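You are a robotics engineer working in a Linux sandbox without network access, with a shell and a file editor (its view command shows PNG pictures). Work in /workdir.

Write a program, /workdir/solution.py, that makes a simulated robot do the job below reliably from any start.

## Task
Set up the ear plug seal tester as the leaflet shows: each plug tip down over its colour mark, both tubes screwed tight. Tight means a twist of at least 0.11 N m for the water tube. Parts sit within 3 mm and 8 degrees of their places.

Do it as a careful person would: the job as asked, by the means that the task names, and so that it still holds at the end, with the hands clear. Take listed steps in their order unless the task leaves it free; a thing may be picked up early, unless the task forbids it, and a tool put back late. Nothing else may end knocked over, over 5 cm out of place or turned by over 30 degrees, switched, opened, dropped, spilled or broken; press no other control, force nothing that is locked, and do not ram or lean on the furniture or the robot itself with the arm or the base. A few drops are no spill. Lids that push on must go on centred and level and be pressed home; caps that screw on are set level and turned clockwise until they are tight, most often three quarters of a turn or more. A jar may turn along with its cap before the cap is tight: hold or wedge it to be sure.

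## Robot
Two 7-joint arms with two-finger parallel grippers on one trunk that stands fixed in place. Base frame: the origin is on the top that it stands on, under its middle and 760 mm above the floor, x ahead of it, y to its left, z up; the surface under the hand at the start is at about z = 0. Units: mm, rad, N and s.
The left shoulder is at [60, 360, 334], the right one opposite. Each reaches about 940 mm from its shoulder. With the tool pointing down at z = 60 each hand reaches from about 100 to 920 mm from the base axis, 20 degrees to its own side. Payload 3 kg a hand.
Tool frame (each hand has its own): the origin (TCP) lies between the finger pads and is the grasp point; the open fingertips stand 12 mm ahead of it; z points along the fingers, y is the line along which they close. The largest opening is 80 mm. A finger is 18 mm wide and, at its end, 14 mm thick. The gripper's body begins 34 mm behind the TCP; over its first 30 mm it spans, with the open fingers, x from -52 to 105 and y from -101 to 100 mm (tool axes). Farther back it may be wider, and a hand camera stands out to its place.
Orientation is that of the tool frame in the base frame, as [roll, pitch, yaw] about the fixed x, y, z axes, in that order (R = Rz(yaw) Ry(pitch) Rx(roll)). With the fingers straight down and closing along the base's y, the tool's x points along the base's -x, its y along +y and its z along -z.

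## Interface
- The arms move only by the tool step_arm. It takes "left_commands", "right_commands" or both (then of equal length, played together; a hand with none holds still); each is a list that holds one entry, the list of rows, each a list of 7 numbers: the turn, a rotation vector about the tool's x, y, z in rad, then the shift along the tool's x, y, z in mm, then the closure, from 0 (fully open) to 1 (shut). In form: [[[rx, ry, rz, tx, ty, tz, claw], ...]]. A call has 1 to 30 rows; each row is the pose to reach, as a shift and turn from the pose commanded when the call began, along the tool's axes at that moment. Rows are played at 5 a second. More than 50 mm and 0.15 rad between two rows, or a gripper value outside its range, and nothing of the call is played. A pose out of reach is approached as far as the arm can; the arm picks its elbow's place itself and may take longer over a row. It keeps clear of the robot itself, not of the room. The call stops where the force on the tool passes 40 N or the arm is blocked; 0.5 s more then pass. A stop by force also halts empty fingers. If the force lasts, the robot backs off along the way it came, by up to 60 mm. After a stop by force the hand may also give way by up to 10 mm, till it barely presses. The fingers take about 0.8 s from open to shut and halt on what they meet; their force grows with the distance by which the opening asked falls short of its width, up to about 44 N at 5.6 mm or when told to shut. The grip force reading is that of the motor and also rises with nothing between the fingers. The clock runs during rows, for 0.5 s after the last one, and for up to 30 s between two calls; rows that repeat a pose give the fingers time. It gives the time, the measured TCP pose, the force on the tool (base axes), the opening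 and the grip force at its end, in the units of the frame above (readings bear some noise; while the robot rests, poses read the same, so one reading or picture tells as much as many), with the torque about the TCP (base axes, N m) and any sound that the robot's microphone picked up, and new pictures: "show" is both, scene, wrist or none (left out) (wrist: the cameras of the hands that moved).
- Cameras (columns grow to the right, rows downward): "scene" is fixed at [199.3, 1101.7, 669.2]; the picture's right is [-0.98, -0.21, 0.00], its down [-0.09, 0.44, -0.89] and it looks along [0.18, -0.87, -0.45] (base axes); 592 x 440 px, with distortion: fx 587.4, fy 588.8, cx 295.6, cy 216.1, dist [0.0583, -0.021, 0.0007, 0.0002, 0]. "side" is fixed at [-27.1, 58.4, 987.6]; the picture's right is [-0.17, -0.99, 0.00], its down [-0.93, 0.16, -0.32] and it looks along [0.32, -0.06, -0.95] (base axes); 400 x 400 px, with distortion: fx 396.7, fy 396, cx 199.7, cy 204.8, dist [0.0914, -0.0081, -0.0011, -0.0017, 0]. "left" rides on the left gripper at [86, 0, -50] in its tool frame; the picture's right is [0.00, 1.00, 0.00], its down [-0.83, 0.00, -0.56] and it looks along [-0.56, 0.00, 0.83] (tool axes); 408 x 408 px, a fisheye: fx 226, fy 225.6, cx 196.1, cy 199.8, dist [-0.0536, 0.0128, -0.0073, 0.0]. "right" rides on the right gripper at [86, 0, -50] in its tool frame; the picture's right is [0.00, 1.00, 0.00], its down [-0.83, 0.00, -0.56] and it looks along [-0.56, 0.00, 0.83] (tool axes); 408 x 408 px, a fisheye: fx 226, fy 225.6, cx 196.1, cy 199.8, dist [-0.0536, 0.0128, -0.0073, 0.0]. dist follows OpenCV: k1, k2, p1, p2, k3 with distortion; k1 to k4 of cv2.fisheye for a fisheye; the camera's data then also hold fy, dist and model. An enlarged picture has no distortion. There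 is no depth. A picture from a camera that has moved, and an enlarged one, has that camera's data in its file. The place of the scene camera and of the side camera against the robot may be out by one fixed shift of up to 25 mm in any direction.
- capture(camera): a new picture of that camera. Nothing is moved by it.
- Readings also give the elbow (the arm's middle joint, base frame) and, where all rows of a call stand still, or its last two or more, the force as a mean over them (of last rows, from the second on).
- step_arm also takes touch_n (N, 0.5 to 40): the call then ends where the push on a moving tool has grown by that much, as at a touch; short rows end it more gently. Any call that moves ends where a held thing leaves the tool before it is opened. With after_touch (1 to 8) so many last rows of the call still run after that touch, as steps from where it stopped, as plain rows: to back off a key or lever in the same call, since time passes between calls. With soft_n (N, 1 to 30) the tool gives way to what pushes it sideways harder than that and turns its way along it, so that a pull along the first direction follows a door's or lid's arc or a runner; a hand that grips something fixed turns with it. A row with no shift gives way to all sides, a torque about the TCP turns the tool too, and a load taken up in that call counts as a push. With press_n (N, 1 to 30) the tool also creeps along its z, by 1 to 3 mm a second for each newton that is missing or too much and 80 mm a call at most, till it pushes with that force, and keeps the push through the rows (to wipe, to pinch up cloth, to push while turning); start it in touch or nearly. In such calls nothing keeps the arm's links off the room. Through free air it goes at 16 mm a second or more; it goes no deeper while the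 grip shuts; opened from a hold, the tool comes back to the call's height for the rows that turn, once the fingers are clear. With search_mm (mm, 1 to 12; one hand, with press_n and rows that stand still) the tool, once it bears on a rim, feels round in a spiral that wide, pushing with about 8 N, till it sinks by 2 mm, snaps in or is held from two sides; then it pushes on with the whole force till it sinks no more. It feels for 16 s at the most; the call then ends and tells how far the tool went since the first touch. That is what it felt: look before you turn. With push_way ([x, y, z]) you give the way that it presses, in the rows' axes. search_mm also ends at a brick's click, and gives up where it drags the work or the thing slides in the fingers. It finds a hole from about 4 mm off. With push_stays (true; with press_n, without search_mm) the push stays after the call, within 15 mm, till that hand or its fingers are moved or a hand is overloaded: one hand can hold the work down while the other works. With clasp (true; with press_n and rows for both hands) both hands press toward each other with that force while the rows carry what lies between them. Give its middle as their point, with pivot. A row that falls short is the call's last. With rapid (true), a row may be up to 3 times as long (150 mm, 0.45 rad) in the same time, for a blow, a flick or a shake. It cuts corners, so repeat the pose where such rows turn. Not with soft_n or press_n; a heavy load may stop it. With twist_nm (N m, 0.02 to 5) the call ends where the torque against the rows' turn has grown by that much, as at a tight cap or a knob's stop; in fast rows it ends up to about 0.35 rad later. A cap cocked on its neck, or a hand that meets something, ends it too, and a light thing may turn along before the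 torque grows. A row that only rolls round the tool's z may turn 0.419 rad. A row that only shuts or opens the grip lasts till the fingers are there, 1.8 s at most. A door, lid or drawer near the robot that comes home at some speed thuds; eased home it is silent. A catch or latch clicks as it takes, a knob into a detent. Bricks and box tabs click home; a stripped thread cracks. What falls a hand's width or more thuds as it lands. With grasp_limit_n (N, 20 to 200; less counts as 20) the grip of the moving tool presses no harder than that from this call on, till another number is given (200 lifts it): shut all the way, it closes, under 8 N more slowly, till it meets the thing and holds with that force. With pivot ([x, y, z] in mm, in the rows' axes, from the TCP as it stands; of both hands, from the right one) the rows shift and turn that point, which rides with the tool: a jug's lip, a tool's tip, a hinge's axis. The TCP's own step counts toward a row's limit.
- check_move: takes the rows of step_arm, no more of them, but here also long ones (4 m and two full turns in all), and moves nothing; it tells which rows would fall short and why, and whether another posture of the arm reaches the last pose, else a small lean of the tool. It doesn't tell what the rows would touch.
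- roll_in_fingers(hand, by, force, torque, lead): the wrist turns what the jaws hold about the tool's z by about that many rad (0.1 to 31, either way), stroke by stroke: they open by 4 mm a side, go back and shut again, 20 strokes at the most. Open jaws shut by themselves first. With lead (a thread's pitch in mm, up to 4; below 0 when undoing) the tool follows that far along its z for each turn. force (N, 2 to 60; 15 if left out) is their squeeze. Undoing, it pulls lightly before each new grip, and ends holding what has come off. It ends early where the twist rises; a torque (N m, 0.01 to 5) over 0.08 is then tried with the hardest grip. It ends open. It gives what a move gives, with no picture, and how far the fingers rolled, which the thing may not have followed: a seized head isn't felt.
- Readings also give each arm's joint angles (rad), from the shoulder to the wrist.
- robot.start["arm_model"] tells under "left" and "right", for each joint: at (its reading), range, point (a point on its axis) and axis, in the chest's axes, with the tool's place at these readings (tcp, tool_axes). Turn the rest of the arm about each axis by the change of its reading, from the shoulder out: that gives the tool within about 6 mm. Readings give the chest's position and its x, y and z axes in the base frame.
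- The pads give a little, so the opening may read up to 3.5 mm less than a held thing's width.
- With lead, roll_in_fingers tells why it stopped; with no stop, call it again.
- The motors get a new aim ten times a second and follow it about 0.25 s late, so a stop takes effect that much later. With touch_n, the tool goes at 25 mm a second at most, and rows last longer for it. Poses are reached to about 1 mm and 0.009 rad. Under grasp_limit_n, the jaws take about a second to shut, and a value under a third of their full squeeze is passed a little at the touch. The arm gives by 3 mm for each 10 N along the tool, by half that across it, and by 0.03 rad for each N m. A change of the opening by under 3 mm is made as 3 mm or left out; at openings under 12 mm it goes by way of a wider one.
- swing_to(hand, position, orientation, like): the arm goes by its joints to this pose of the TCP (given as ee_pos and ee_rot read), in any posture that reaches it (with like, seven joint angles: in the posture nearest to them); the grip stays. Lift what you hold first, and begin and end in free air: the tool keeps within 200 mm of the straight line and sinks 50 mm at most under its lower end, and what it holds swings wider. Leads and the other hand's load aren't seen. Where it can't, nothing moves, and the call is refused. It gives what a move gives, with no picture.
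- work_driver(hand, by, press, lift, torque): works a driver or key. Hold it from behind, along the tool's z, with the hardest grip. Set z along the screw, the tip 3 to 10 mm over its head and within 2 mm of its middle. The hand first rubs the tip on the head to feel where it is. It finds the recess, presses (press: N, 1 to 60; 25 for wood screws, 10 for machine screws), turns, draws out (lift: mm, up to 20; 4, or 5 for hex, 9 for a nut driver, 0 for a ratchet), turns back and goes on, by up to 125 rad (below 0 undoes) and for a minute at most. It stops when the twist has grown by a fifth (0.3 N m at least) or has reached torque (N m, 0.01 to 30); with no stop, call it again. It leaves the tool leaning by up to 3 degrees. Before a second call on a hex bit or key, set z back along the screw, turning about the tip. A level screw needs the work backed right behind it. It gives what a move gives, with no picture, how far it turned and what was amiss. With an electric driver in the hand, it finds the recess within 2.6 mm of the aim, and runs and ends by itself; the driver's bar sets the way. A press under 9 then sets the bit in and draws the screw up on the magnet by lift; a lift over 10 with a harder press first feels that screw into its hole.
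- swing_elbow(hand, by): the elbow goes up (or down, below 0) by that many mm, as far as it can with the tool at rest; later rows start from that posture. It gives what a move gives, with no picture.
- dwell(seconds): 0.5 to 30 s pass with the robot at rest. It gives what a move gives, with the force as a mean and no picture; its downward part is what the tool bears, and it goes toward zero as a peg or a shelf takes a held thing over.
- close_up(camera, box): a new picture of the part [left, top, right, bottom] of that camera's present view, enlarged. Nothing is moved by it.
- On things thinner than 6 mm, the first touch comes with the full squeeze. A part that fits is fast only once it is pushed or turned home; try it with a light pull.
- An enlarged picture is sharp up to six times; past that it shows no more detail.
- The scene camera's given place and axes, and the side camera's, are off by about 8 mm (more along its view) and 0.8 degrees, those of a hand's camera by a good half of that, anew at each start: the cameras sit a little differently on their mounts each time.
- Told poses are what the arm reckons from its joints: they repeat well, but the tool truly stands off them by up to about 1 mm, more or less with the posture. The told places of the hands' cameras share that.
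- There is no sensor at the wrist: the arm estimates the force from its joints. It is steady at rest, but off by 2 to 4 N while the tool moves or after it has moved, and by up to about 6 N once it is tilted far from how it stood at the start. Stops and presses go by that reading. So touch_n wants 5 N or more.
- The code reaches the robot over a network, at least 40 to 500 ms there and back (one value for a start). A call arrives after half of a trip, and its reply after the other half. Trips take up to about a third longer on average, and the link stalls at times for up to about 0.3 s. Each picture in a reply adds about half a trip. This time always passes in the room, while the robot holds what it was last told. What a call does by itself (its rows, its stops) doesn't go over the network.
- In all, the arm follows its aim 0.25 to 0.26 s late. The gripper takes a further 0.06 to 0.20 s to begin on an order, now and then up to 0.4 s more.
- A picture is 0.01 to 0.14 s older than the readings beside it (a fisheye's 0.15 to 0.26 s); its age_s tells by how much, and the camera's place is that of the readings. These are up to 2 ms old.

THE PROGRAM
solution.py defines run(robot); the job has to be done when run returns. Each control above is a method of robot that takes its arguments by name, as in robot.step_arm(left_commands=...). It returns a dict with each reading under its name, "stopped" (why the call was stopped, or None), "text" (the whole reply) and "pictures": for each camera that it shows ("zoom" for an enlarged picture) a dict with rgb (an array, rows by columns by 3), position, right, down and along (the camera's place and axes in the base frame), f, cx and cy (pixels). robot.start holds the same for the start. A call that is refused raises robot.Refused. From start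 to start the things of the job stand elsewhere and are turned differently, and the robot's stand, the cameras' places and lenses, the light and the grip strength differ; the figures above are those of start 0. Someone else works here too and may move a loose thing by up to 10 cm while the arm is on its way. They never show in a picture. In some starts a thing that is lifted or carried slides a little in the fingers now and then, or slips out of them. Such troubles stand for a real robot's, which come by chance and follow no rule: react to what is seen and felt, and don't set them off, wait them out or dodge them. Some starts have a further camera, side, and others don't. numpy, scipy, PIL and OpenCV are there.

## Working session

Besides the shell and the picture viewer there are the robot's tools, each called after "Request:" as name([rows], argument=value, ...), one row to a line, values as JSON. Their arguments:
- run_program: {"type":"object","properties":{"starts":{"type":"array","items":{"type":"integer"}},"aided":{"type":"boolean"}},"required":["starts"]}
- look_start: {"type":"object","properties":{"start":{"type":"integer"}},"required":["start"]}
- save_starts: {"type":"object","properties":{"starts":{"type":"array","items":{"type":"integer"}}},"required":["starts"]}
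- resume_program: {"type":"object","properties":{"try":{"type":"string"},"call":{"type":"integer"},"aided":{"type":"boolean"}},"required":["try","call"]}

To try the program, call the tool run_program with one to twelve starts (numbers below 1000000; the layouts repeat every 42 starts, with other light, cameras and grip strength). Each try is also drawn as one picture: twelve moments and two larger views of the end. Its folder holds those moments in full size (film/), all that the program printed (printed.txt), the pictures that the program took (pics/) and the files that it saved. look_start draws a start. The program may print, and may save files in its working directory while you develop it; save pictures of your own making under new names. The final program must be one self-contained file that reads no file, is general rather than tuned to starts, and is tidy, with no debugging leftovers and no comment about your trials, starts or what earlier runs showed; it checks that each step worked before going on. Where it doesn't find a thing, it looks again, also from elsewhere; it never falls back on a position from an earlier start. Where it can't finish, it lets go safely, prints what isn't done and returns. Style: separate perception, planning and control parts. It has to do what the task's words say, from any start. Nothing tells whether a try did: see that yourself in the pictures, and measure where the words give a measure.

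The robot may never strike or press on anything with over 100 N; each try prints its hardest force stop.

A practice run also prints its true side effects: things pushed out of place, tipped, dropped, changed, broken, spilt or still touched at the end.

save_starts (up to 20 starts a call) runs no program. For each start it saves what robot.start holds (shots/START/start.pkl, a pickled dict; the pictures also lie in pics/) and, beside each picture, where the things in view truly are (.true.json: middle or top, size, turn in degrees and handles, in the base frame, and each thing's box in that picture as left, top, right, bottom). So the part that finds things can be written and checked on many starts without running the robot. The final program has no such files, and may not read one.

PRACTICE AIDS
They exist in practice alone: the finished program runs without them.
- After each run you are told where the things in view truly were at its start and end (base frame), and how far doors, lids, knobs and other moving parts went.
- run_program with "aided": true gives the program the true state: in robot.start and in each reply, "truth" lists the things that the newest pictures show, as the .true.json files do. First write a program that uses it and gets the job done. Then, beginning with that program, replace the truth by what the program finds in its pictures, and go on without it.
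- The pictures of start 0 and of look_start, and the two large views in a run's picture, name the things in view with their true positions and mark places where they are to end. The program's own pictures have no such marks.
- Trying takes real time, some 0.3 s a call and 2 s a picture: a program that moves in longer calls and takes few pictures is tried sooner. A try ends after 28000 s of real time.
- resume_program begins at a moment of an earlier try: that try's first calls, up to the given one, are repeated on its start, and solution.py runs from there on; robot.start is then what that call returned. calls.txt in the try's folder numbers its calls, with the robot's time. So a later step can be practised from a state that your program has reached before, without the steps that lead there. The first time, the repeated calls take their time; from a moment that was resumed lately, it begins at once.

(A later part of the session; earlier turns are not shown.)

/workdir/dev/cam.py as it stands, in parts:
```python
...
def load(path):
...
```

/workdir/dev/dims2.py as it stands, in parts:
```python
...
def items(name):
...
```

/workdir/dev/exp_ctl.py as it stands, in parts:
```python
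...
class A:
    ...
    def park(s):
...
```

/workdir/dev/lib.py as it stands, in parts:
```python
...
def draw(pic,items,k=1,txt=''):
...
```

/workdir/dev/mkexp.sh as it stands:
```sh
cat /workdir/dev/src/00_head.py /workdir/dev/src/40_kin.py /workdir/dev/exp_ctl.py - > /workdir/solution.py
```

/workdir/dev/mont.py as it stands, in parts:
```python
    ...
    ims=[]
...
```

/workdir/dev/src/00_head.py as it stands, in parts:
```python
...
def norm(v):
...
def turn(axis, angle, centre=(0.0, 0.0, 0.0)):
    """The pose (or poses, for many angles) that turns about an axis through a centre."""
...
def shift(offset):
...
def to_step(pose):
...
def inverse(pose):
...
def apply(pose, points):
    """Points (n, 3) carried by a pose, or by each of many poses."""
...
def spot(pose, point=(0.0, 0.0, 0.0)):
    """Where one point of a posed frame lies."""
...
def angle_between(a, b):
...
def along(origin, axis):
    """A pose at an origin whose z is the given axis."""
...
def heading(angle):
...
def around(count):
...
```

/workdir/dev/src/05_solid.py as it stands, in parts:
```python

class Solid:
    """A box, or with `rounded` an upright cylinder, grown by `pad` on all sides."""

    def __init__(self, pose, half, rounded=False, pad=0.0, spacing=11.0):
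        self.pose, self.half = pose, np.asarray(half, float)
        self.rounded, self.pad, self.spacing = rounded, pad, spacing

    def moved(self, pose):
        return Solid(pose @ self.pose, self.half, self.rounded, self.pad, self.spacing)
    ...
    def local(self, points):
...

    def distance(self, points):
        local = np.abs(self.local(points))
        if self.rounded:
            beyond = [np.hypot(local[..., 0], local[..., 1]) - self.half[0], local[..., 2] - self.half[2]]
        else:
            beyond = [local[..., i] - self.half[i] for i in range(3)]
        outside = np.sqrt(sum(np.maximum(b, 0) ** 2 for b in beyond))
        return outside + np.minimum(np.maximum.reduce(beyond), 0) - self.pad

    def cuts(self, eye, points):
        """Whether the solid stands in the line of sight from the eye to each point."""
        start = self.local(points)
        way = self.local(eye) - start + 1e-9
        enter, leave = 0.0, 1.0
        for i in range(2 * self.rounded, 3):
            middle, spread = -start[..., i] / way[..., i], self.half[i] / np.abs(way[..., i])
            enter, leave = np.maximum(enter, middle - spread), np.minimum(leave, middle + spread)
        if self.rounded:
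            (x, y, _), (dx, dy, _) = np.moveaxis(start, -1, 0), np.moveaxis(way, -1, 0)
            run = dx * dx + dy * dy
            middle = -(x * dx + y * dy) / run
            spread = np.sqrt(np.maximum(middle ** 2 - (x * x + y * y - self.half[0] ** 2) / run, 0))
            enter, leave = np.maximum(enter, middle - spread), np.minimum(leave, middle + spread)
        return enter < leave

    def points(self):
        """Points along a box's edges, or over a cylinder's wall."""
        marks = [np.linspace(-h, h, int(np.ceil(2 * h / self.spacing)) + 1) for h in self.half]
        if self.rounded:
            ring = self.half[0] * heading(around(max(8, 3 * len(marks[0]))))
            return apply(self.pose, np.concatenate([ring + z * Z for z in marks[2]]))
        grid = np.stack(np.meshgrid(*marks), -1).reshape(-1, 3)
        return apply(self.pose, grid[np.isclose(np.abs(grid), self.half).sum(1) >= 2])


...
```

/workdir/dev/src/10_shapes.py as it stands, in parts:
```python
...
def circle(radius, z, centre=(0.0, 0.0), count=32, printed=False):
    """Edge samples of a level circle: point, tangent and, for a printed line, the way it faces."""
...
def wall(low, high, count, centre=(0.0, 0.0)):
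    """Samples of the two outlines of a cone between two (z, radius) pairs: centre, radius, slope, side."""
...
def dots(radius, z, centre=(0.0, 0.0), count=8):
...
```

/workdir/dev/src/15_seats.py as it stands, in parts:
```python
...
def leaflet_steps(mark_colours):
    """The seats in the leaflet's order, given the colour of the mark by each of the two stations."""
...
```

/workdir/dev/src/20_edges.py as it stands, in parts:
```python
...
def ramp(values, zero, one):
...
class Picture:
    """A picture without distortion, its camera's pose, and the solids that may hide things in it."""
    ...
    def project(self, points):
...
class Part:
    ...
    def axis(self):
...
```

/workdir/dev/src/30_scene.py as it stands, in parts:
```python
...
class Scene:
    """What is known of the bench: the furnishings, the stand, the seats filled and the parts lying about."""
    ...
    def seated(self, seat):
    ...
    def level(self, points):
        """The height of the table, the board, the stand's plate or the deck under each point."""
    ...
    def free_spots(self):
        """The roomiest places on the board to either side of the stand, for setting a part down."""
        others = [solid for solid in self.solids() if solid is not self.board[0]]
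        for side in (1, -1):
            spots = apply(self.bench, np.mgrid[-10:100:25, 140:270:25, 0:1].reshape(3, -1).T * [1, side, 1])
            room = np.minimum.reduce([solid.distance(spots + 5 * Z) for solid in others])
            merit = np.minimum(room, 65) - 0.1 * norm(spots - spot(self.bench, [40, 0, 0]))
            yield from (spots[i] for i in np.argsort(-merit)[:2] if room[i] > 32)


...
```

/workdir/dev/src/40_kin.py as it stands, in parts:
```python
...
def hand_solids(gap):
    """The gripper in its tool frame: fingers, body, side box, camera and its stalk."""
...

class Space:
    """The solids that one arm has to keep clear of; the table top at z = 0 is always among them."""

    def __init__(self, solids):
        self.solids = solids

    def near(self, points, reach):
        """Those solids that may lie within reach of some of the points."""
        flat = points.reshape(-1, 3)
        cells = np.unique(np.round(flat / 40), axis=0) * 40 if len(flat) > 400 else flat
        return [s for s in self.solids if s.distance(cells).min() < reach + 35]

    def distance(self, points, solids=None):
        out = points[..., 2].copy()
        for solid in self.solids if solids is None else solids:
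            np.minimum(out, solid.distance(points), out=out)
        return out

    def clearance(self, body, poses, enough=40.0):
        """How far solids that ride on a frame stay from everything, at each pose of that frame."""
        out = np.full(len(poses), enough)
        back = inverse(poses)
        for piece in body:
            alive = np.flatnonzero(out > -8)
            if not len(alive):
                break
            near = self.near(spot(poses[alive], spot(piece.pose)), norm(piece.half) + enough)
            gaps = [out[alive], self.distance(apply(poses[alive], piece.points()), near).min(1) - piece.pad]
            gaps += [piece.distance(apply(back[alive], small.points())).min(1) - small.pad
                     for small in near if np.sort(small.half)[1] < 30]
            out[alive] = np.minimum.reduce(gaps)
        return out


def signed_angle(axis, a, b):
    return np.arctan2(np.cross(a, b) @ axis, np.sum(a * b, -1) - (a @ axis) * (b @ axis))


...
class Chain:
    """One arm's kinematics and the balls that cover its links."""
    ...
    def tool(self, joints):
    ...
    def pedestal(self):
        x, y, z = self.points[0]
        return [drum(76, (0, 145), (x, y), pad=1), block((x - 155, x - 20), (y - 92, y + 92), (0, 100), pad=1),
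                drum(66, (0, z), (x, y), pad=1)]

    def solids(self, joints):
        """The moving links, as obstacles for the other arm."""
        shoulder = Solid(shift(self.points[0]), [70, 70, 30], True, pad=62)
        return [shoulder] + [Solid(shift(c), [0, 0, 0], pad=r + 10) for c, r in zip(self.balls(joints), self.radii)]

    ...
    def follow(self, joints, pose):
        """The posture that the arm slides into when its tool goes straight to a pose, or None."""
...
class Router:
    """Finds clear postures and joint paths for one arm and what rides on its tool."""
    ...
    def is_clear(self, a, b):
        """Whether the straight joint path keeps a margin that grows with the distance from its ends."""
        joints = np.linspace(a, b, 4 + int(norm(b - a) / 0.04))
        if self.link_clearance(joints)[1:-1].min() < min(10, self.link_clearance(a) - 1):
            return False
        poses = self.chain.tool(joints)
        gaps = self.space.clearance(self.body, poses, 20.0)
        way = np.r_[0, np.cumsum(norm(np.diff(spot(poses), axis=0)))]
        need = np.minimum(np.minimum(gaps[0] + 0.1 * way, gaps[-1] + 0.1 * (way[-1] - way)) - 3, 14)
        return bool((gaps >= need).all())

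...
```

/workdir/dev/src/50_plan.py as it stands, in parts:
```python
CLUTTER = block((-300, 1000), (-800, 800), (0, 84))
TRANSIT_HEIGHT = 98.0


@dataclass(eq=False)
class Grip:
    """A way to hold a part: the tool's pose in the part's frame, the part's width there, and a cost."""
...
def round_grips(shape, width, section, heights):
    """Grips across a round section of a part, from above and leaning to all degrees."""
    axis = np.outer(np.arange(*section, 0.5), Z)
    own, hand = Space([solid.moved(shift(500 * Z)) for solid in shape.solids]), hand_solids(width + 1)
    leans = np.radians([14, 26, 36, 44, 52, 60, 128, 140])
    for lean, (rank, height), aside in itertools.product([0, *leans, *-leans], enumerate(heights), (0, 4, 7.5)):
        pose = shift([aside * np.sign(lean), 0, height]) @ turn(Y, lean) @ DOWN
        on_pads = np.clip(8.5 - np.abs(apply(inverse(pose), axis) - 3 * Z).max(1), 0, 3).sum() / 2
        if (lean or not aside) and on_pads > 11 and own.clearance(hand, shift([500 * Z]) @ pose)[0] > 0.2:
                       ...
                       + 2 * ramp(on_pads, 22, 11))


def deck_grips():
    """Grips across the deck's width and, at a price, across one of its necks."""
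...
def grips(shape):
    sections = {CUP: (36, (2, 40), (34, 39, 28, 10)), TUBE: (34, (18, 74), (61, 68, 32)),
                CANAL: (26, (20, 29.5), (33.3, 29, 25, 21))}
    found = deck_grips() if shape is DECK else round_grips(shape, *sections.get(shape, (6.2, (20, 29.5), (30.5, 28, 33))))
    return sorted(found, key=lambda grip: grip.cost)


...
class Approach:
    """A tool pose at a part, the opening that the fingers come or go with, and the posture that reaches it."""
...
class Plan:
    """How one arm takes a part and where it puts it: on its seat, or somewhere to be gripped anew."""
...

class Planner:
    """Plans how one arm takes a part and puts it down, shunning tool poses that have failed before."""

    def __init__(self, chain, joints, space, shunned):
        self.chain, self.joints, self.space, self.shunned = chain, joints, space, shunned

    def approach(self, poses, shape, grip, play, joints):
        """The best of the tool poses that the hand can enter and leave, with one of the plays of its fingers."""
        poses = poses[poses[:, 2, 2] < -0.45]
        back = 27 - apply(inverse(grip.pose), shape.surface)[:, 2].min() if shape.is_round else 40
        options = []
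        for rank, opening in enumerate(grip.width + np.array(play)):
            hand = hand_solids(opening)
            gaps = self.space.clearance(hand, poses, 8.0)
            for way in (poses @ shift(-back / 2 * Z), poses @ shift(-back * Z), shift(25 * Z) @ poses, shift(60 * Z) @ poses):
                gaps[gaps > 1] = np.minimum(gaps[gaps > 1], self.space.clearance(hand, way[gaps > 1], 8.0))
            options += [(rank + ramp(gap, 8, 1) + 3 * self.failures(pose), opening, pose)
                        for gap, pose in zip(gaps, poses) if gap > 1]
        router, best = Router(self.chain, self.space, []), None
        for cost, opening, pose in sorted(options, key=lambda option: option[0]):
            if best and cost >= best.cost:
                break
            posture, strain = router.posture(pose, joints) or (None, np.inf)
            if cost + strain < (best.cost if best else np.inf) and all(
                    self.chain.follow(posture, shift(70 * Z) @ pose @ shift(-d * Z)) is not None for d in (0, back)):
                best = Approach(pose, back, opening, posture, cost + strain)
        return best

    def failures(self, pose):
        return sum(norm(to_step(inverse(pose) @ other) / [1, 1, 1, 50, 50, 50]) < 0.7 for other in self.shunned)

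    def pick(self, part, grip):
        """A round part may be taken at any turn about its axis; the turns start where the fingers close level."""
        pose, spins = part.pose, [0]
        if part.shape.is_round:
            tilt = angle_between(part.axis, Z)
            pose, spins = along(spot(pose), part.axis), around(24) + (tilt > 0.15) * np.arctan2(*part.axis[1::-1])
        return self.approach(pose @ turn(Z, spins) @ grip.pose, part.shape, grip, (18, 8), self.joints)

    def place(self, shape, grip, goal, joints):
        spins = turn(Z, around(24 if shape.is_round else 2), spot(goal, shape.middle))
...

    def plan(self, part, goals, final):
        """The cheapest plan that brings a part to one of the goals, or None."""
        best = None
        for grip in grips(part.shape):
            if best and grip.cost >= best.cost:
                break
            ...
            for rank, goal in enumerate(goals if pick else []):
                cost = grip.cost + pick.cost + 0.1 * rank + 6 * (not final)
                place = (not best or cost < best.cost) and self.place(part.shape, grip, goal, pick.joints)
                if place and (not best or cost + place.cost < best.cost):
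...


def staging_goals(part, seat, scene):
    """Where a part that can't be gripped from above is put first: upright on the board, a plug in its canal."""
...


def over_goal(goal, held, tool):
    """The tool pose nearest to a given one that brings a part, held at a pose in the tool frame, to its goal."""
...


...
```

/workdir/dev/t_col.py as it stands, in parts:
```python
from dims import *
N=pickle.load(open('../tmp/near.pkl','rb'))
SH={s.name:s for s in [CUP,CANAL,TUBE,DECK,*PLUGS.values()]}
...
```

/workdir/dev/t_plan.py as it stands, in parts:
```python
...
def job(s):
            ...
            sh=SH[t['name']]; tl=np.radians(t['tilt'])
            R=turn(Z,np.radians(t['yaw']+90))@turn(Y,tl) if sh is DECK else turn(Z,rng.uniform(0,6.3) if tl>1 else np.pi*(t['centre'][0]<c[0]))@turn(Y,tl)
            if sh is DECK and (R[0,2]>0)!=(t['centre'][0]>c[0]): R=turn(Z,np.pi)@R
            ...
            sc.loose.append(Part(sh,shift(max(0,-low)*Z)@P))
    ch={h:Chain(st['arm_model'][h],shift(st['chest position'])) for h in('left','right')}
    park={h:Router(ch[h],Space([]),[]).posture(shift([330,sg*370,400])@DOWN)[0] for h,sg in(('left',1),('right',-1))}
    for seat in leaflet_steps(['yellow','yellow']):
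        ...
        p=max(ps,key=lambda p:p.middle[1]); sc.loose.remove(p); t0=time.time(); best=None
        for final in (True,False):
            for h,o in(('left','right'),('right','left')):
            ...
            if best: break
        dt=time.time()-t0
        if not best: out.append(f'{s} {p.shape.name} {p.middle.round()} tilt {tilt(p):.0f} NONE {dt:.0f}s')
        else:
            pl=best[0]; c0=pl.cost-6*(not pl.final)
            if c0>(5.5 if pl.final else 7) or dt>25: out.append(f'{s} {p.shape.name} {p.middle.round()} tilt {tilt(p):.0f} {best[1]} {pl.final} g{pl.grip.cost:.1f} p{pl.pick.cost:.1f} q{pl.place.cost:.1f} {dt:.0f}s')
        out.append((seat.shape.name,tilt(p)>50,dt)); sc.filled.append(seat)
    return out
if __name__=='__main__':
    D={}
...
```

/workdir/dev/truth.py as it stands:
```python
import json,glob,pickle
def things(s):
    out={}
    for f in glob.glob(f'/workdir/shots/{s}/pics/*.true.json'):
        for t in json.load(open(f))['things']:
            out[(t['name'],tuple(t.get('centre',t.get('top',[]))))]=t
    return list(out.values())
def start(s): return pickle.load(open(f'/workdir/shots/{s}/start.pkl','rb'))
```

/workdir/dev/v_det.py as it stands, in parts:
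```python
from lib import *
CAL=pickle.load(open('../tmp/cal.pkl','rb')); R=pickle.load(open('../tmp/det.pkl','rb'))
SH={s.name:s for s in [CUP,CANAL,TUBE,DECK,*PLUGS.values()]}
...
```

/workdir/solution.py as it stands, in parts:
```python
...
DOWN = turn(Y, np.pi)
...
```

```bash
cd /workdir/dev && python - <<'E'
s=open('src/05_solid.py').read()
a=s.index('    def distance'); b=s.index('    def cuts')
s=s[:a]+'''    def distance(self, points):
        return surface_distance(self.local(points), self.half, self.rounded) - self.pad

'''+s[b:]
s=s.replace('''class Solid:''','''def surface_distance(local, half, rounded):
    """The signed distance of points from a box or cylinder, given in its own frame."""
    (x, y, z), (a, b, c) = np.moveaxis(np.abs(local), -1, 0), np.moveaxis(half, -1, 0)
    x, y, z = np.sqrt(x * x + rounded * y * y) - a, y - b - 1e6 * rounded, z - c
    outside = np.sqrt(np.maximum(x, 0) ** 2 + np.maximum(y, 0) ** 2 + np.maximum(z, 0) ** 2)
    return outside + np.minimum(np.maximum(np.maximum(x, y), z), 0)


@functools.cache
def surface_points(half, rounded, spacing):
    """Points along a box's edges, or over a cylinder's wall."""
    marks = [np.linspace(-h, h, int(np.ceil(2 * h / spacing)) + 1) for h in half]
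    if rounded:
        ring = half[0] * heading(around(max(8, 3 * len(marks[0]))))
        return np.concatenate([ring + z * Z for z in marks[2]])
    grid = np.stack(np.meshgrid(*marks), -1).reshape(-1, 3)
    return grid[np.isclose(np.abs(grid), half).sum(1) >= 2]


class Solid:''')
s=s[:s.index('    def points(self)')]+'''    def points(self):
        return apply(self.pose, surface_points(tuple(self.half), self.rounded, self.spacing))
'''
open('src/05_solid.py','w').write(s)

s=open('src/40_kin.py').read()
a=s.index('class Space'); b=s.index('def signed_angle')
s=s[:a]+'''class Space:
    """The solids that one arm has to keep clear of; the table top at z = 0 is always among them."""

    def __init__(self, solids):
        self.solids = solids
        self.frames = inverse(np.array([solid.pose for solid in solids]))
        self.half, self.rounded, self.pad = (np.array([[getattr(solid, name)] for solid in solids])
                                             for name in ("half", "rounded", "pad"))

    def distances(self, points):
        """From each solid (rows) to each of the points (columns)."""
        return surface_distance(apply(self.frames, points), self.half, self.rounded) - self.pad

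    def distance(self, points):
        return np.minimum(self.distances(points.reshape(-1, 3)).min(0).reshape(points.shape[:-1]), points[..., 2])

    def clearance(self, body, poses, enough=20.0):
        """How far solids that ride on a frame stay from everything, at each pose of that frame."""
        out, back = np.full(len(poses), enough), inverse(poses)
        for piece in body:
            points = apply(poses, piece.points())
            out = np.minimum(out, points[..., 2].min(1) - piece.pad)
            close = self.distances(spot(poses, spot(piece.pose))) < norm(piece.half) + piece.pad + enough
            for index in np.flatnonzero(close.any(1)):
                solid, which = self.solids[index], close[index] & (out > -8)
                if which.any():
                    gaps = solid.distance(points[which]).min(1) - piece.pad
                    if np.median(solid.half) < 30 and gaps.min() < 30:
                        gaps = np.minimum(gaps, piece.distance(apply(back[which], solid.points())).min(1) - solid.pad)
                    out[which] = np.minimum(out[which], gaps)
        return out


'''+s[b:]
s=s.replace("self.space.clearance(self.body, poses, 20.0)","self.space.clearance(self.body, poses)")
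open('src/40_kin.py','w').write(s)

s=open('src/50_plan.py').read()
a=s.index('    def approach'); b=s.index('    def failures')
s=s[:a]+'''    def openings(self, poses, back, openings):
        """Cost, opening and pose, for the tool poses that the hand can come into and be lifted out of."""
        for rank, opening in enumerate(openings):
            hand = hand_solids(opening)
            free = poses[self.space.clearance(hand, poses, 2.0) > 1]
            if len(free):
                ways = [free @ shift(-share * back * Z) for share in (0, 0.5, 1)] + [shift(h * Z) @ free for h in (25, 60)]
                gaps = self.space.clearance(hand, np.concatenate(ways), 8.0).reshape(len(ways), -1).min(0)
                yield from ((rank + ramp(gap, 8, 1) + 3 * self.failures(pose), opening, pose)
                            for gap, pose in zip(gaps, free) if gap > 1)

    def approach(self, poses, shape, grip, plays, joints):
        """The best of the tool poses for a grip, with the fingers open by one of the plays, or None."""
        poses = poses[poses[:, 2, 2] < -0.45]
        if not len(poses):
            return None
        back = 27 - apply(inverse(grip.pose), shape.surface)[:, 2].min() if shape.is_round else 40
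        options = sorted(self.openings(poses, back, grip.width + np.array(plays)), key=lambda option: option[0])
        router, best = Router(self.chain, self.space, []), None
        for cost, opening, pose in options:
            if best and cost + LEAST_STRAIN >= best.cost:
                break
            posture, strain = router.posture(pose, joints) or (None, np.inf)
            if cost + strain < (best.cost if best else np.inf) and all(
                    self.chain.follow(posture, shift(70 * Z) @ pose @ shift(-d * Z)) is not None for d in (0, back)):
                best = Approach(pose, back, opening, posture, cost + strain)
        return best

'''+s[b:]
s=s.replace("TRANSIT_HEIGHT = 98.0\n","TRANSIT_HEIGHT = 98.0\nLEAST_STRAIN = 0.3\n")
s=s.replace("if best and grip.cost >= best.cost:","if best and grip.cost + 2 * LEAST_STRAIN >= best.cost:")
s=s.replace(" + 6 * (not final)","").replace("(not best or cost < best.cost) and self.place","(not best or cost + LEAST_STRAIN < best.cost) and self.place")
s=s.replace("[14, 26, 36, 44, 52, 60, 128, 140]","[14, 26, 36, 44, 52, 60, 75, 90, 108, 128, 140]")
a=s.index('def staging_goals'); b=s.index('def over_goal')
s=s[:a]+'''def goal_tiers(part, seat, scene):
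    """Where a part may go next, with a price: its seat, else upright on the board (a plug in its canal), else lying."""
    shape, home = part.shape, scene.seated(seat).pose
    spots = sorted(scene.free_spots(), key=lambda point: norm(point - part.middle))
    yield 0, [home]
    if shape in PLUGS.values():
        yield 2, [shift(rise * Z) @ home for rise in (1.5, 4.5)]
    elif shape.is_round:
        yield 2, [shift(point) for point in spots]
    if shape.is_round:
        lying = turn(Y, np.radians([shape.lying_tilt, -shape.lying_tilt])) @ shift(-shape.middle)
        lying = shift(-apply(lying[0], shape.surface)[:, 2].min() * Z) @ lying
        yield 5, [shift(point) @ rest for point in spots for rest in lying]


'''+s[b:]
open('src/50_plan.py','w').write(s)
s=open('src/30_scene.py').read()
s=s.replace("yield from (spots[i] for i in np.argsort(-merit)[:2] if room[i] > 32)","if room[merit.argmax()] > 32:\n                yield spots[merit.argmax()]")
s=s.replace("The roomiest places on the board to either side","The roomiest place on the board to either side")
open('src/30_scene.py','w').write(s)
s=open('t_plan.py').read()
a=s.index("        for final in"); b=s.index("        dt=time.time()")
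s=s[:a]+'''        for price,goals in goal_tiers(p,seat,sc):
            if best and best[0].cost<price+2.5: break
            for h,o in(('left','right'),('right','left')):
                sp=Space(sc.solids()+ch[h].pedestal()+ch[o].pedestal()+ch[o].solids(park[o])+[b.moved(ch[o].tool(park[o])) for b in hand_solids(80)])
                pl=Planner(ch[h],park[h],sp,[]).plan(p,goals,not price)
                if pl: pl.cost+=price
                if pl and (not best or pl.cost<best[0].cost): best=(pl,h,price)
'''+s[b:]
s=s.replace("c0=pl.cost-6*(not pl.final)","c0=pl.cost").replace("(5.5 if pl.final else 7)","(4.5 if pl.final else 7.5)").replace("{best[1]} {pl.final}","{best[1]} {best[2]}")
open('t_plan.py','w').write(s)
E
sed -i 's/Space(\[\])/Space(MAST)/' t_plan.py; export OMP_NUM_THREADS=1; time python t_plan.py 0 2 3 33
```

```text
Traceback (most recent call last):
  File "/workdir/dev/t_plan.py", line 1, in <module>
    from lib import *
  File "/workdir/dev/lib.py", line 2, in <module>
    for _f in sorted(glob.glob('/workdir/dev/src/*.py')): exec(compile(open(_f).read(),_f,'exec'))
                                                          ~~~~^^^^^^^^^^^^^^^^^^^^^^^^^^^^^^^^^^^^
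  File "/workdir/dev/src/10_shapes.py", line 74, in <module>
    opaque=[drum(r, (0, z), c) for c in POSTS for r, z in ((6.3, SHOULDER - 1.2), (2.8, PIN_TOP - 1))],
            ^^^^
NameError: name 'drum' is not defined

real	0m0.540s
user	0m0.465s
sys	0m0.067s
```

```bash
cd /workdir/dev && cat >> src/05_solid.py <<'E'


def block(x, y, z, **options):
    """The box that spans the given ranges."""
    span = np.sort(np.array([x, y, z], float))
    return Solid(shift(span.mean(1)), np.ptp(span, axis=1) / 2, **options)


def drum(radius, z, centre=(0.0, 0.0), **options):
    return Solid(shift([*centre, np.mean(z)]), [radius, radius, np.ptp(z) / 2], True, **options)
E
export OMP_NUM_THREADS=1; time python t_plan.py 0 2 3 33
```

```text
2 ear canal [131. -89.  12.] tilt 84 NONE 4s
2 water tube [  77. -245.   18.] tilt 92 left 5 g2.7 p2.3 q0.4 4s
3 ear canal [ 176. -294.   12.] tilt 84 NONE 4s
33 yellow plug [ 270. -365.    7.] tilt 85 NONE 2s
33 water tube [ 137. -212.   18.] tilt 92 NONE 2s
{('drip cup', np.False_): 1.5, ('deck', np.False_): 1.0, ('ear canal', np.False_): 0.6, ('yellow plug', np.False_): 4.9, ('water tube', np.True_): 3.2, ('water tube', np.False_): 0.6, ('ear canal', np.True_): 4.0, ('drip cup', np.True_): 6.2, ('yellow plug', np.True_): 1.8}
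real	0m46.569s
user	1m20.725s
sys	0m0.346s
```

```bash
cd /workdir/dev && export OMP_NUM_THREADS=1; cat > t_az.py <<'E'
from lib import *
from truth import *
st=start(0)
ch={h:Chain(st['arm_model'][h],shift(st['chest position'])) for h in('left','right')}
park={h:Router(ch[h],Space(MAST),[]).posture(shift([330,sg*370,400])@DOWN)[0] for h,sg in(('left',1),('right',-1))}
def one(arg):
    sh,xy,S,az=arg; sh={s.name:s for s in [CUP,CANAL,TUBE,DECK,*PLUGS.values()]}[sh]
    sc=Scene(shift(S)); R=turn(Z,az)@turn(Y,np.radians(sh.lying_tilt))@shift(-sh.middle); c=np.array([*xy,0.])
    p=Part(sh,shift(c+(sc.level(c)-apply(R,sh.surface)[:,2].min())*Z)@R); seats=leaflet_steps(['yellow','black']); i=[s.shape for s in seats].index(sh); sc.filled=seats[:i]; best=None
    for price,goals in goal_tiers(p,seats[i],sc):
        if best and best[0].cost<price+2.5: break
        for h,o in(('left','right'),('right','left')):
            sp=Space(sc.solids()+ch[h].pedestal()+ch[o].pedestal()+ch[o].solids(park[o])+[b.moved(ch[o].tool(park[o])) for b in hand_solids(80)])
            pl=Planner(ch[h],park[h],sp,[]).plan(p,goals,not price)
            if pl: pl.cost+=price
            if pl and (not best or pl.cost<best[0].cost): best=(pl,h,price)
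    return f'{best[1][0]}{best[2]}:{best[0].pick.cost:.0f}' if best else '----'
if __name__=='__main__':
    from multiprocessing import Pool
    P=Pool(2)
    for c in [('ear canal',(131,-89),(247,0,9)),('ear canal',(176,-294),(297,0,9)),('yellow plug',(270,-365),(297,0,9)),('yellow plug',(184,-290),(297,0,9)),('water tube',(137,-212),(297,0,9)),('water tube',(77,-245),(247,0,9))]:
        print(c[:2],*P.map(one,[(*c,a) for a in around(12)]),flush=True)
    for n,T,a,b,M in pickle.load(open('../tmp/near.pkl','rb')):
        if a['part']['tilt']>50: print(n,a['part']['centre'],a['part']['yaw'],np.degrees(np.arctan2(T[1,2],T[0,2])).round())
    R=pickle.load(open('../tmp/det.pkl','rb')); T={}
    for res,_ in R:
        for r in res:
            if r[2] and r[3][2]>50 and r[4]>T.get(r[3][3],(0,))[0]: T[r[3][3]]=(round(r[4],2),r[1],np.degrees(np.arctan2(r[6][1,2],r[6][0,2])).round())
    for k,v in T.items(): print(k,*v)
E
time python t_az.py
```

```text
('ear canal', (131, -89)) l5:0 r5:1 ---- l5:2 ---- l5:2 l5:0 l5:2 ---- ---- l5:1 l5:0
('ear canal', (176, -294)) l5:1 ---- ---- ---- ---- l2:3 l2:1 l5:2 r5:9 ---- ---- ----
('yellow plug', (270, -365)) ---- ---- l5:2 l5:1 l5:1 ---- ---- ---- ---- ---- ---- ----
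('yellow plug', (184, -290)) ---- ---- ---- ---- ---- ---- l2:1 ---- ---- ---- ---- ----
('water tube', (137, -212)) l5:1 l5:0 l5:0 l5:0 l5:1 l5:2 l2:1 l2:1 l2:1 r2:1 l5:1 ----
('water tube', (77, -245)) ---- ---- l5:1 ---- ---- ---- ---- l2:1 l2:1 r2:3 ---- ----
water tube [517.0, -143.0, 18.0] 82.0 -9.0
ear canal [131.0, -89.0, 11.0] 107.0 -177.0
ear canal [473.0, -116.0, 11.0] -90.0 2.0
water tube [516.0, -275.0, 18.0] -107.0 -8.0
black plug [217.0, -233.0, 15.0] -136.0 170.0
drip cup [163.0, 64.0, 18.0] 96.0 -174.0
water tube [374.0, -380.0, 18.0] 3.0 -86.0
ear canal [466.0, -124.0, 11.0] 91.0 4.0
ear canal [183.0, -128.0, 11.0] -103.0 -178.0
drip cup [163.0, 194.0, 18.0] -85.0 -174.0
water tube [137.0, -212.0, 18.0] -101.0 178.0
drip cup [168.0, 151.0, 18.0] -89.0 -179.0
water tube [517.0, -286.0, 19.0] 100.0 10.0
drip cup [330.0, 393.0, 18.0] -1.0 88.0
drip cup [218.0, 389.0, 18.0] 171.0 81.0
drip cup [160.0, 248.0, 18.0] -86.0 -176.0
water tube [132.0, -160.0, 18.0] 76.0 175.0
(517.0, -143.0, 18.0) 0.55 water tube -9.0
(131.0, -89.0, 11.0) 0.63 ear canal -176.0
(77.0, -245.0, 18.0) 0.51 water tube 172.0
(163.0, 194.0, 18.0) 0.53 drip cup -175.0
(270.0, -365.0, 6.0) 0.57 yellow plug -88.0
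(137.0, -212.0, 18.0) 0.56 water tube 178.0
(216.0, -233.0, 15.0) 0.52 black plug 170.0
(516.0, -276.0, 18.0) 0.59 water tube -8.0
(473.0, -116.0, 11.0) 0.68 ear canal 3.0
(217.0, -233.0, 15.0) 0.6 black plug 170.0
(516.0, -275.0, 18.0) 0.54 water tube -8.0
(163.0, 64.0, 18.0) 0.45 drip cup 8.0
(374.0, -380.0, 18.0) 0.5 water tube -86.0
(183.0, -128.0, 11.0) 0.66 ear canal -177.0
(466.0, -124.0, 11.0) 0.66 ear canal 4.0
(168.0, 151.0, 18.0) 0.47 drip cup 0.0
(190.0, -53.0, 6.0) 0.41 black plug -175.0
(517.0, -286.0, 19.0) 0.48 water tube 10.0
(330.0, 393.0, 18.0) 0.35 drip cup 88.0
(218.0, 389.0, 18.0) 0.33 drip cup 80.0
(160.0, 248.0, 18.0) 0.43 drip cup -176.0
(132.0, -160.0, 18.0) 0.53 water tube 175.0
real	2m12.805s
user	4m1.634s
sys	0m0.235s
```

```bash
cd /workdir/dev && python - <<'E'
s=open('src/50_plan.py').read()
a=s.index('class Planner'); b=s.index('def goal_tiers')
s=s[:a]+'''class Planner:
    """Plans how one arm takes a part and puts it down, shunning tool poses that have failed before."""

    def __init__(self, part, chain, joints, space, shunned):
        self.part, self.chain, self.joints, self.space, self.shunned = part, chain, joints, space, shunned
        self.memory = {}

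    def failures(self, pose):
        return sum(norm(to_step(inverse(pose) @ other) / [1, 1, 1, 50, 50, 50]) < 0.7 for other in self.shunned)

    def clear_poses(self, poses, back, openings):
        """Cost, opening and pose, for the tool poses that the hand can come into and be lifted out of."""
        for rank, opening in enumerate(openings):
            hand = hand_solids(opening)
            free = poses[self.space.clearance(hand, poses, 2.0) > 1]
            if len(free) and opening <= 80:
                ways = [free @ shift(-d * Z) for d in (0, back / 2, back)] + [shift(h * Z) @ free for h in (25, 60)]
                gaps = self.space.clearance(hand, np.concatenate(ways), 8.0).reshape(len(ways), -1).min(0)
                yield from ((rank + ramp(gap, 8, 1) + 3 * self.failures(pose), opening, pose)
                            for gap, pose in zip(gaps, free) if gap > 1)

    def approach(self, poses, grip, openings, joints):
        """The best of the tool poses for a grip, with the fingers at one of the openings, or None."""
        shape, poses = self.part.shape, poses[poses[..., 2, 2] < -0.45]
        if not len(poses):
            return None
        back = 27 - apply(inverse(grip.pose), shape.surface)[:, 2].min() if shape.is_round else 40
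        router, best = Router(self.chain, self.space, []), None
        for cost, opening, pose in sorted(self.clear_poses(poses, back, openings), key=lambda option: option[0]):
            if best and cost + LEAST_STRAIN >= best.cost:
                break
            posture, strain = router.posture(pose, joints) or (None, np.inf)
            if cost + strain < (best.cost if best else np.inf) and all(
                    self.chain.follow(posture, shift(70 * Z) @ pose @ shift(-d * Z)) is not None for d in (0, back)):
                best = Approach(pose, back, opening, posture, cost + strain)
        return best

    @remembered
    def pick(self, grip, skew):
        """Round parts are taken at any turn about their axis; lying ones also askew, to swivel as the fingers shut."""
        part, pose, spins = self.part, self.part.pose, [0]
        if part.shape.is_round:
            leaning = np.arctan2(part.axis[1], part.axis[0]) * (angle_between(part.axis, Z) > 0.15)
            pose, spins = along(spot(pose), part.axis), leaning + around(24)
        poses = turn(Z, skew, spot(pose, spot(grip.pose) * Z)) @ pose @ turn(Z, spins) @ grip.pose
        width = grip.width / np.cos(skew) + 28 * abs(np.tan(skew))
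        return self.approach(poses, grip, (width + 18, width + 8), self.joints)

    def place(self, grip, goal, joints):
        spins = turn(Z, around(24 if self.part.shape.is_round else 2), spot(goal, self.part.shape.middle))
        return self.approach(spins @ goal @ grip.pose, grip, [grip.width + 12], joints)

    def plan(self, goals, price, limit):
        """The cheapest plan under a limit that brings the part to one of the goals; price 0 is for its seat."""
        shape, best = self.part.shape, None
        skews = (0, 0.35, -0.35, 0.65, -0.65) if abs(self.part.axis[2]) < 0.3 else (0,)
        ways = [(price + grip.cost + 2 * bool(skew) + 2 * abs(skew), grip, skew)
                for grip in grips(shape) for skew in skews if price or grip.from_above or not shape.is_round]
        for cost, grip, skew in sorted(ways, key=lambda way: way[0]):
            if cost + 2 * LEAST_STRAIN >= limit:
                break
            for goal in goals:
                pick = (goal @ grip.pose)[2, 2] < -0.45 and self.pick(grip, skew)
                place = pick and cost + pick.cost + LEAST_STRAIN < limit and self.place(grip, goal, pick.joints)
                if place and cost + pick.cost + place.cost < limit:
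                    limit = cost + pick.cost + place.cost
                    best = Plan(grip, pick, place.pose @ inverse(grip.pose), place, not price, limit)
        return best


'''+s[b:]
s=s.replace("(30.5, 28, 33)","(30.5, 28, 33, 24, 20)").replace("(33.3, 29, 25, 21)","(33.3, 29, 25, 21, 18)")
open('src/50_plan.py','w').write(s)
s=open('src/40_kin.py').read()
s=s.replace('''        shoulder = Solid(shift(self.points[0]), [70, 70, 30], True, pad=62)
''','''        shoulder = Solid(shift(self.points[0]) @ turn(self.axes[0], joints[0]), [0, 70, 30], pad=64)
''')
open('src/40_kin.py','w').write(s)
s=open('t_az.py').read()
a=s.index("    for price,goals"); b=s.index("    return f'{best")
new='''def plan(p,seat,sc,ch,park):
    PL={h:Planner(p,ch[h],park[h],Space(sc.solids()+ch[h].pedestal()+ch[o].pedestal()+ch[o].solids(park[o])+[b.moved(ch[o].tool(park[o])) for b in hand_solids(80)]),[]) for h,o in(('left','right'),('right','left'))}
    best=None
    for price,goals in goal_tiers(p,seat,sc):
        for h in PL:
            pl=PL[h].plan(goals,price,best[0].cost if best else 16)
            if pl: best=(pl,h,price)
    return best
'''
s=s[:a]+"    best=plan(p,seats[i],sc,ch,park)\n"+s[b:]
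s=s.replace("def one(",new+"def one(").replace("[330,sg*370,400]","[300,sg*390,580]").replace("{best[0].pick.cost:.0f}","{best[0].cost:.0f}")
s=s[:s.index("    for n,T,a,b,M in")]
open('t_az.py','w').write(s)
s=open('t_plan.py').read()
a=s.index("        for price,goals"); b=s.index("        dt=time.time()")
s=s[:a]+"        best=plan(p,seat,sc,ch,park)\n"+s[b:]
s=s.replace("from truth import *","from truth import *\nfrom t_az import plan").replace("[330,sg*370,400]","[300,sg*390,580]")
s=s.replace("rng.uniform(0,6.3) if tl>1 else np.pi*(t['centre'][0]<c[0])","rng.normal(0,.12)+(np.sign(t['centre'][1]-c[1])*np.pi/2 if abs(t['centre'][1]-c[1])>345 else np.pi*(t['centre'][0]<c[0]))")
s=s.replace("else 7.5)","else 8.5)")
open('t_plan.py','w').write(s)
E
export OMP_NUM_THREADS=1; time python t_az.py
```

```text
('ear canal', (131, -89)) l5:9 r5:11 l5:13 l5:12 l5:16 l5:12 l5:9 l5:12 l5:16 ---- l5:11 l5:9
('ear canal', (176, -294)) l5:10 l5:11 l5:14 ---- l2:10 l2:9 l2:6 l2:9 l5:14 ---- ---- l5:13
('yellow plug', (270, -365)) ---- l5:15 l5:10 l5:10 l5:10 l5:15 ---- ---- ---- ---- ---- ----
('yellow plug', (184, -290)) l5:10 l5:10 l5:11 ---- ---- l2:11 l2:7 l2:12 ---- ---- l5:15 l5:13
('water tube', (137, -212)) l5:10 l5:9 l5:9 l5:9 l5:10 l2:8 l2:6 l2:6 l2:6 r2:5 l5:9 l5:13
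('water tube', (77, -245)) ---- ---- l5:11 l5:14 ---- ---- l2:9 l2:6 l2:6 r2:8 r2:12 ----
real	3m48.193s
user	6m53.900s
sys	0m0.624s
```

```bash
cd /workdir/dev && export OMP_NUM_THREADS=1; python - <<'E'
from t_az import *
CAL=pickle.load(open('../tmp/cal.pkl','rb'))
f='../runs/011_start2/log.pkl'; ims=[]
for e in pickle.load(open(f,'rb')):
    if e['hand']=='right' and e['tag']=='tile':
        p=mk(e,CAL[f,'right'][0]); uv=p.project(np.array([90,-290,18.]))
        if (uv>0).all() and (uv<408).all():
            im=draw(p,[],1)
            for s in ch['right'].pedestal()[:2]:
                for u in p.project(s.points()): cv2.circle(im,(int(u[0]),int(u[1])),1,(0,0,255),-1)
            ims.append(im)
sc=start(2)['pictures']
for k in ('scene','side'):
    if k in sc: ims.append(cv2.resize(sc[k]['rgb'][:,:,::-1].copy(),(550,408)) if k=='scene' else cv2.resize(sc[k]['rgb'][200:,200:,::-1].copy(),(408,408)))
cv2.imwrite('../tmp/a.png',np.hstack(ims))
E
```

```text
(no output)
```

View /workdir/tmp/a.png

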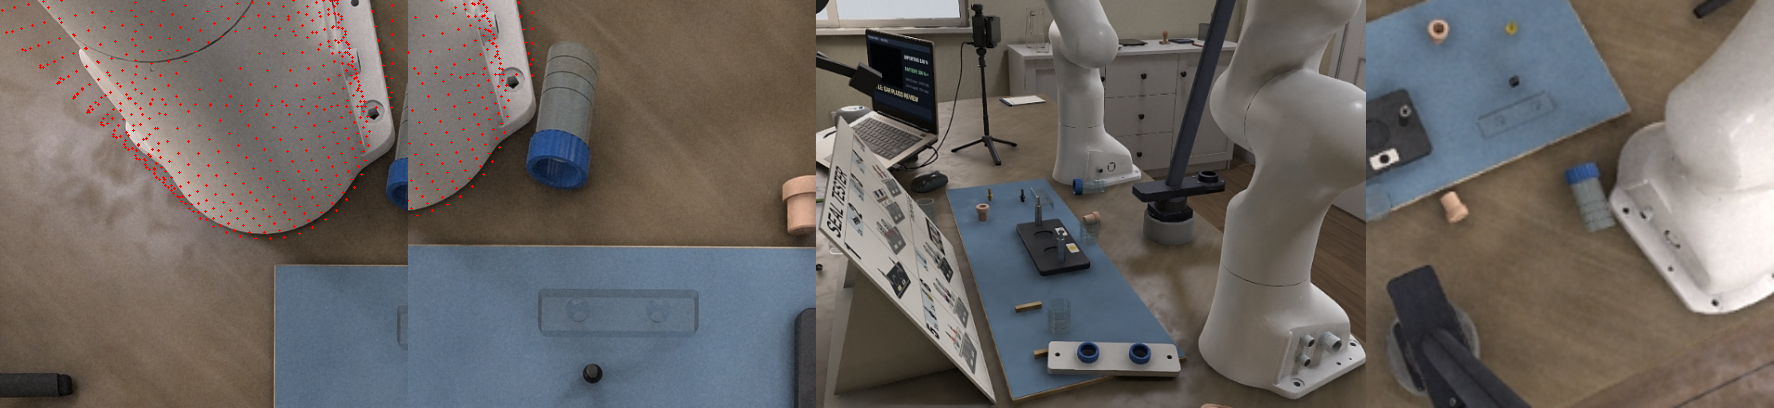

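```bash
cd /workdir/dev && export OMP_NUM_THREADS=1; python - <<'E'
from t_az import *
CAL=pickle.load(open('../tmp/cal.pkl','rb'))
f='../runs/011_start2/log.pkl'; ims=[]
def model(c):
    return np.concatenate([dots(r,z,c,60) for r,z in((72,0),(63,70),(56,140))]+[block((c[0]-155,c[0]+15),(c[1]-95,c[1]+95),(0,15),spacing=5).points()])
for e in pickle.load(open(f,'rb')):
    if e['hand']=='right' and e['tag']=='tile':
        p=mk(e,CAL[f,'right'][0]); uv=p.project(np.array([90,-330,18.]))
        if (uv>0).all() and (uv<408).all() and not ims:
            im=draw(p,[],1.5)
            for u in p.project(model((60,-360)))*1.5: cv2.circle(im,(int(u[0]),int(u[1])),1,(0,0,255),-1)
            ims.append(im)
s=start(2)['pictures']['scene']; T=np.eye(4); T[:3]=np.c_[s['right'],s['down'],s['along'],s['position']]
p=Picture(s['rgb'],T,s['f'],(s['cx'],s['cy'])); im=draw(p,[],612/440)
for u in p.project(np.concatenate([model((60,-360)),model((60,360))]+[m.points() for m in MAST]))*612/440: cv2.circle(im,(int(u[0]),int(u[1])),1,(0,0,255),-1)
cv2.imwrite('../tmp/a.png',np.hstack(ims+[im[:,280:]]))
E
```

```text
(no output)
```

View /workdir/tmp/a.png

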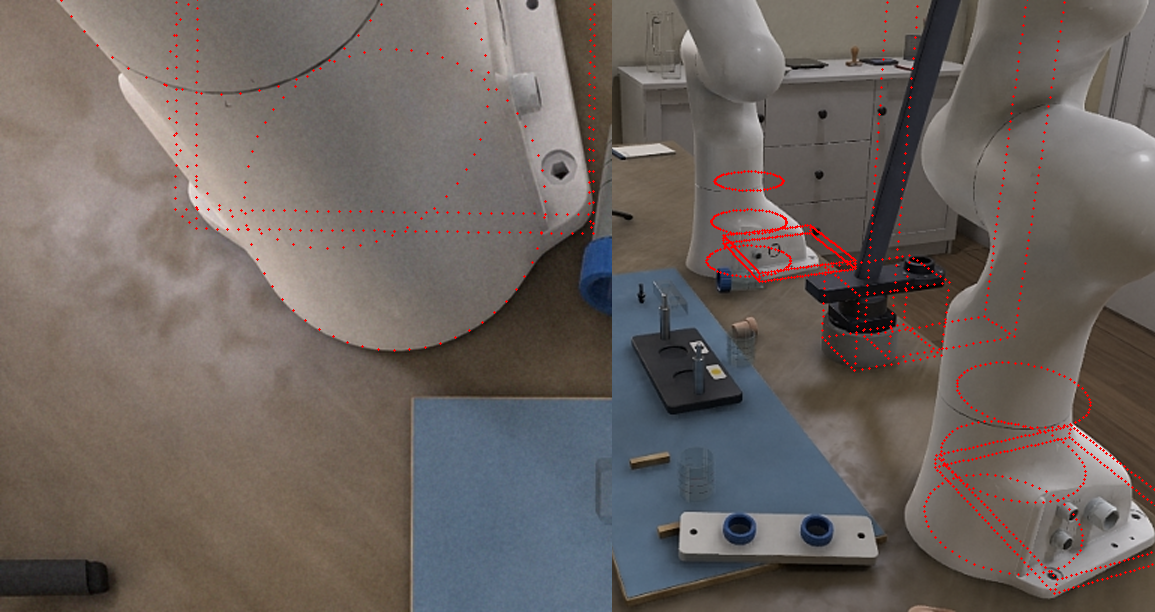

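```bash
cd /workdir/dev && python - <<'E'
s=open('src/40_kin.py').read()
a=s.index('        return [drum(76'); b=s.index('    def solids(self, joints)')
s=s[:a]+'''        column = [drum(radius, (0, top), (x, y), pad=2) for radius, top in ((73, 35), (68, 70), (64, 105), (60, z))]
        return column + [block((x - 155, x + 17), (y - 95, y + 95), (0, 16), pad=1),
                         block((x - 155, x + 8), (y - 84, y + 84), (0, 100), pad=2)]

'''+s[b:]
open('src/40_kin.py','w').write(s)
s=open('src/50_plan.py').read()
a=s.index('@functools.cache\ndef grips'); b=s.index('@dataclass\nclass Approach')
s=s[:a]+'''SECTIONS = {CUP: [(36, (2, 40), (34, 39, 28, 10, 3))],
            TUBE: [(34, (18, 74), (61, 68, 32)), (38.8, (0, 16), (8, 3, -1))],
            CANAL: [(26, (20, 29.5), (33.3, 29, 25, 21)), (20, (1, 20), (6, 2))],
            **{plug: [(6.2, (20, 29.5), (30.5, 28, 33, 24, 20))] for plug in PLUGS.values()}}


@functools.cache
def grips(shape):
    found = deck_grips() if shape is DECK else itertools.chain(*(round_grips(shape, *s) for s in SECTIONS[shape]))
    return sorted(found, key=lambda grip: grip.cost)


'''+s[b:]
open('src/50_plan.py','w').write(s)
E
export OMP_NUM_THREADS=1; time python - <<'E'
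from t_az import *
for az in (165,172,180): print(one(('water tube',(77,-245),(247,0,9),np.radians(az))))
for g in grips(PLUGS['yellow']):
    l=np.degrees(np.arctan2(-g.pose[0,2],-g.pose[2,2]))
    if l>30 and abs(g.pose[0,3])>7: print((round(l),float(g.pose[2,3]),round(float(g.cost),1)),end='')
E
```

```text
l5:15
l5:14
l5:12
(36, 28.0, 2.0)(44, 28.0, 2.2)(36, 30.5, 2.6)(60, 28.0, 2.6)(75, 30.5, 2.7)(44, 30.5, 2.9)(75, 28.0, 3.0)(52, 30.5, 3.1)(60, 30.5, 3.2)(90, 28.0, 3.4)(90, 30.5, 3.9)(90, 24.0, 4.0)(108, 24.0, 4.5)(108, 28.0, 4.5)(75, 33.0, 4.5)(128, 24.0, 5.0)(140, 24.0, 5.4)(128, 28.0, 6.0)
real	0m33.201s
user	0m32.870s
sys	0m0.130s
```

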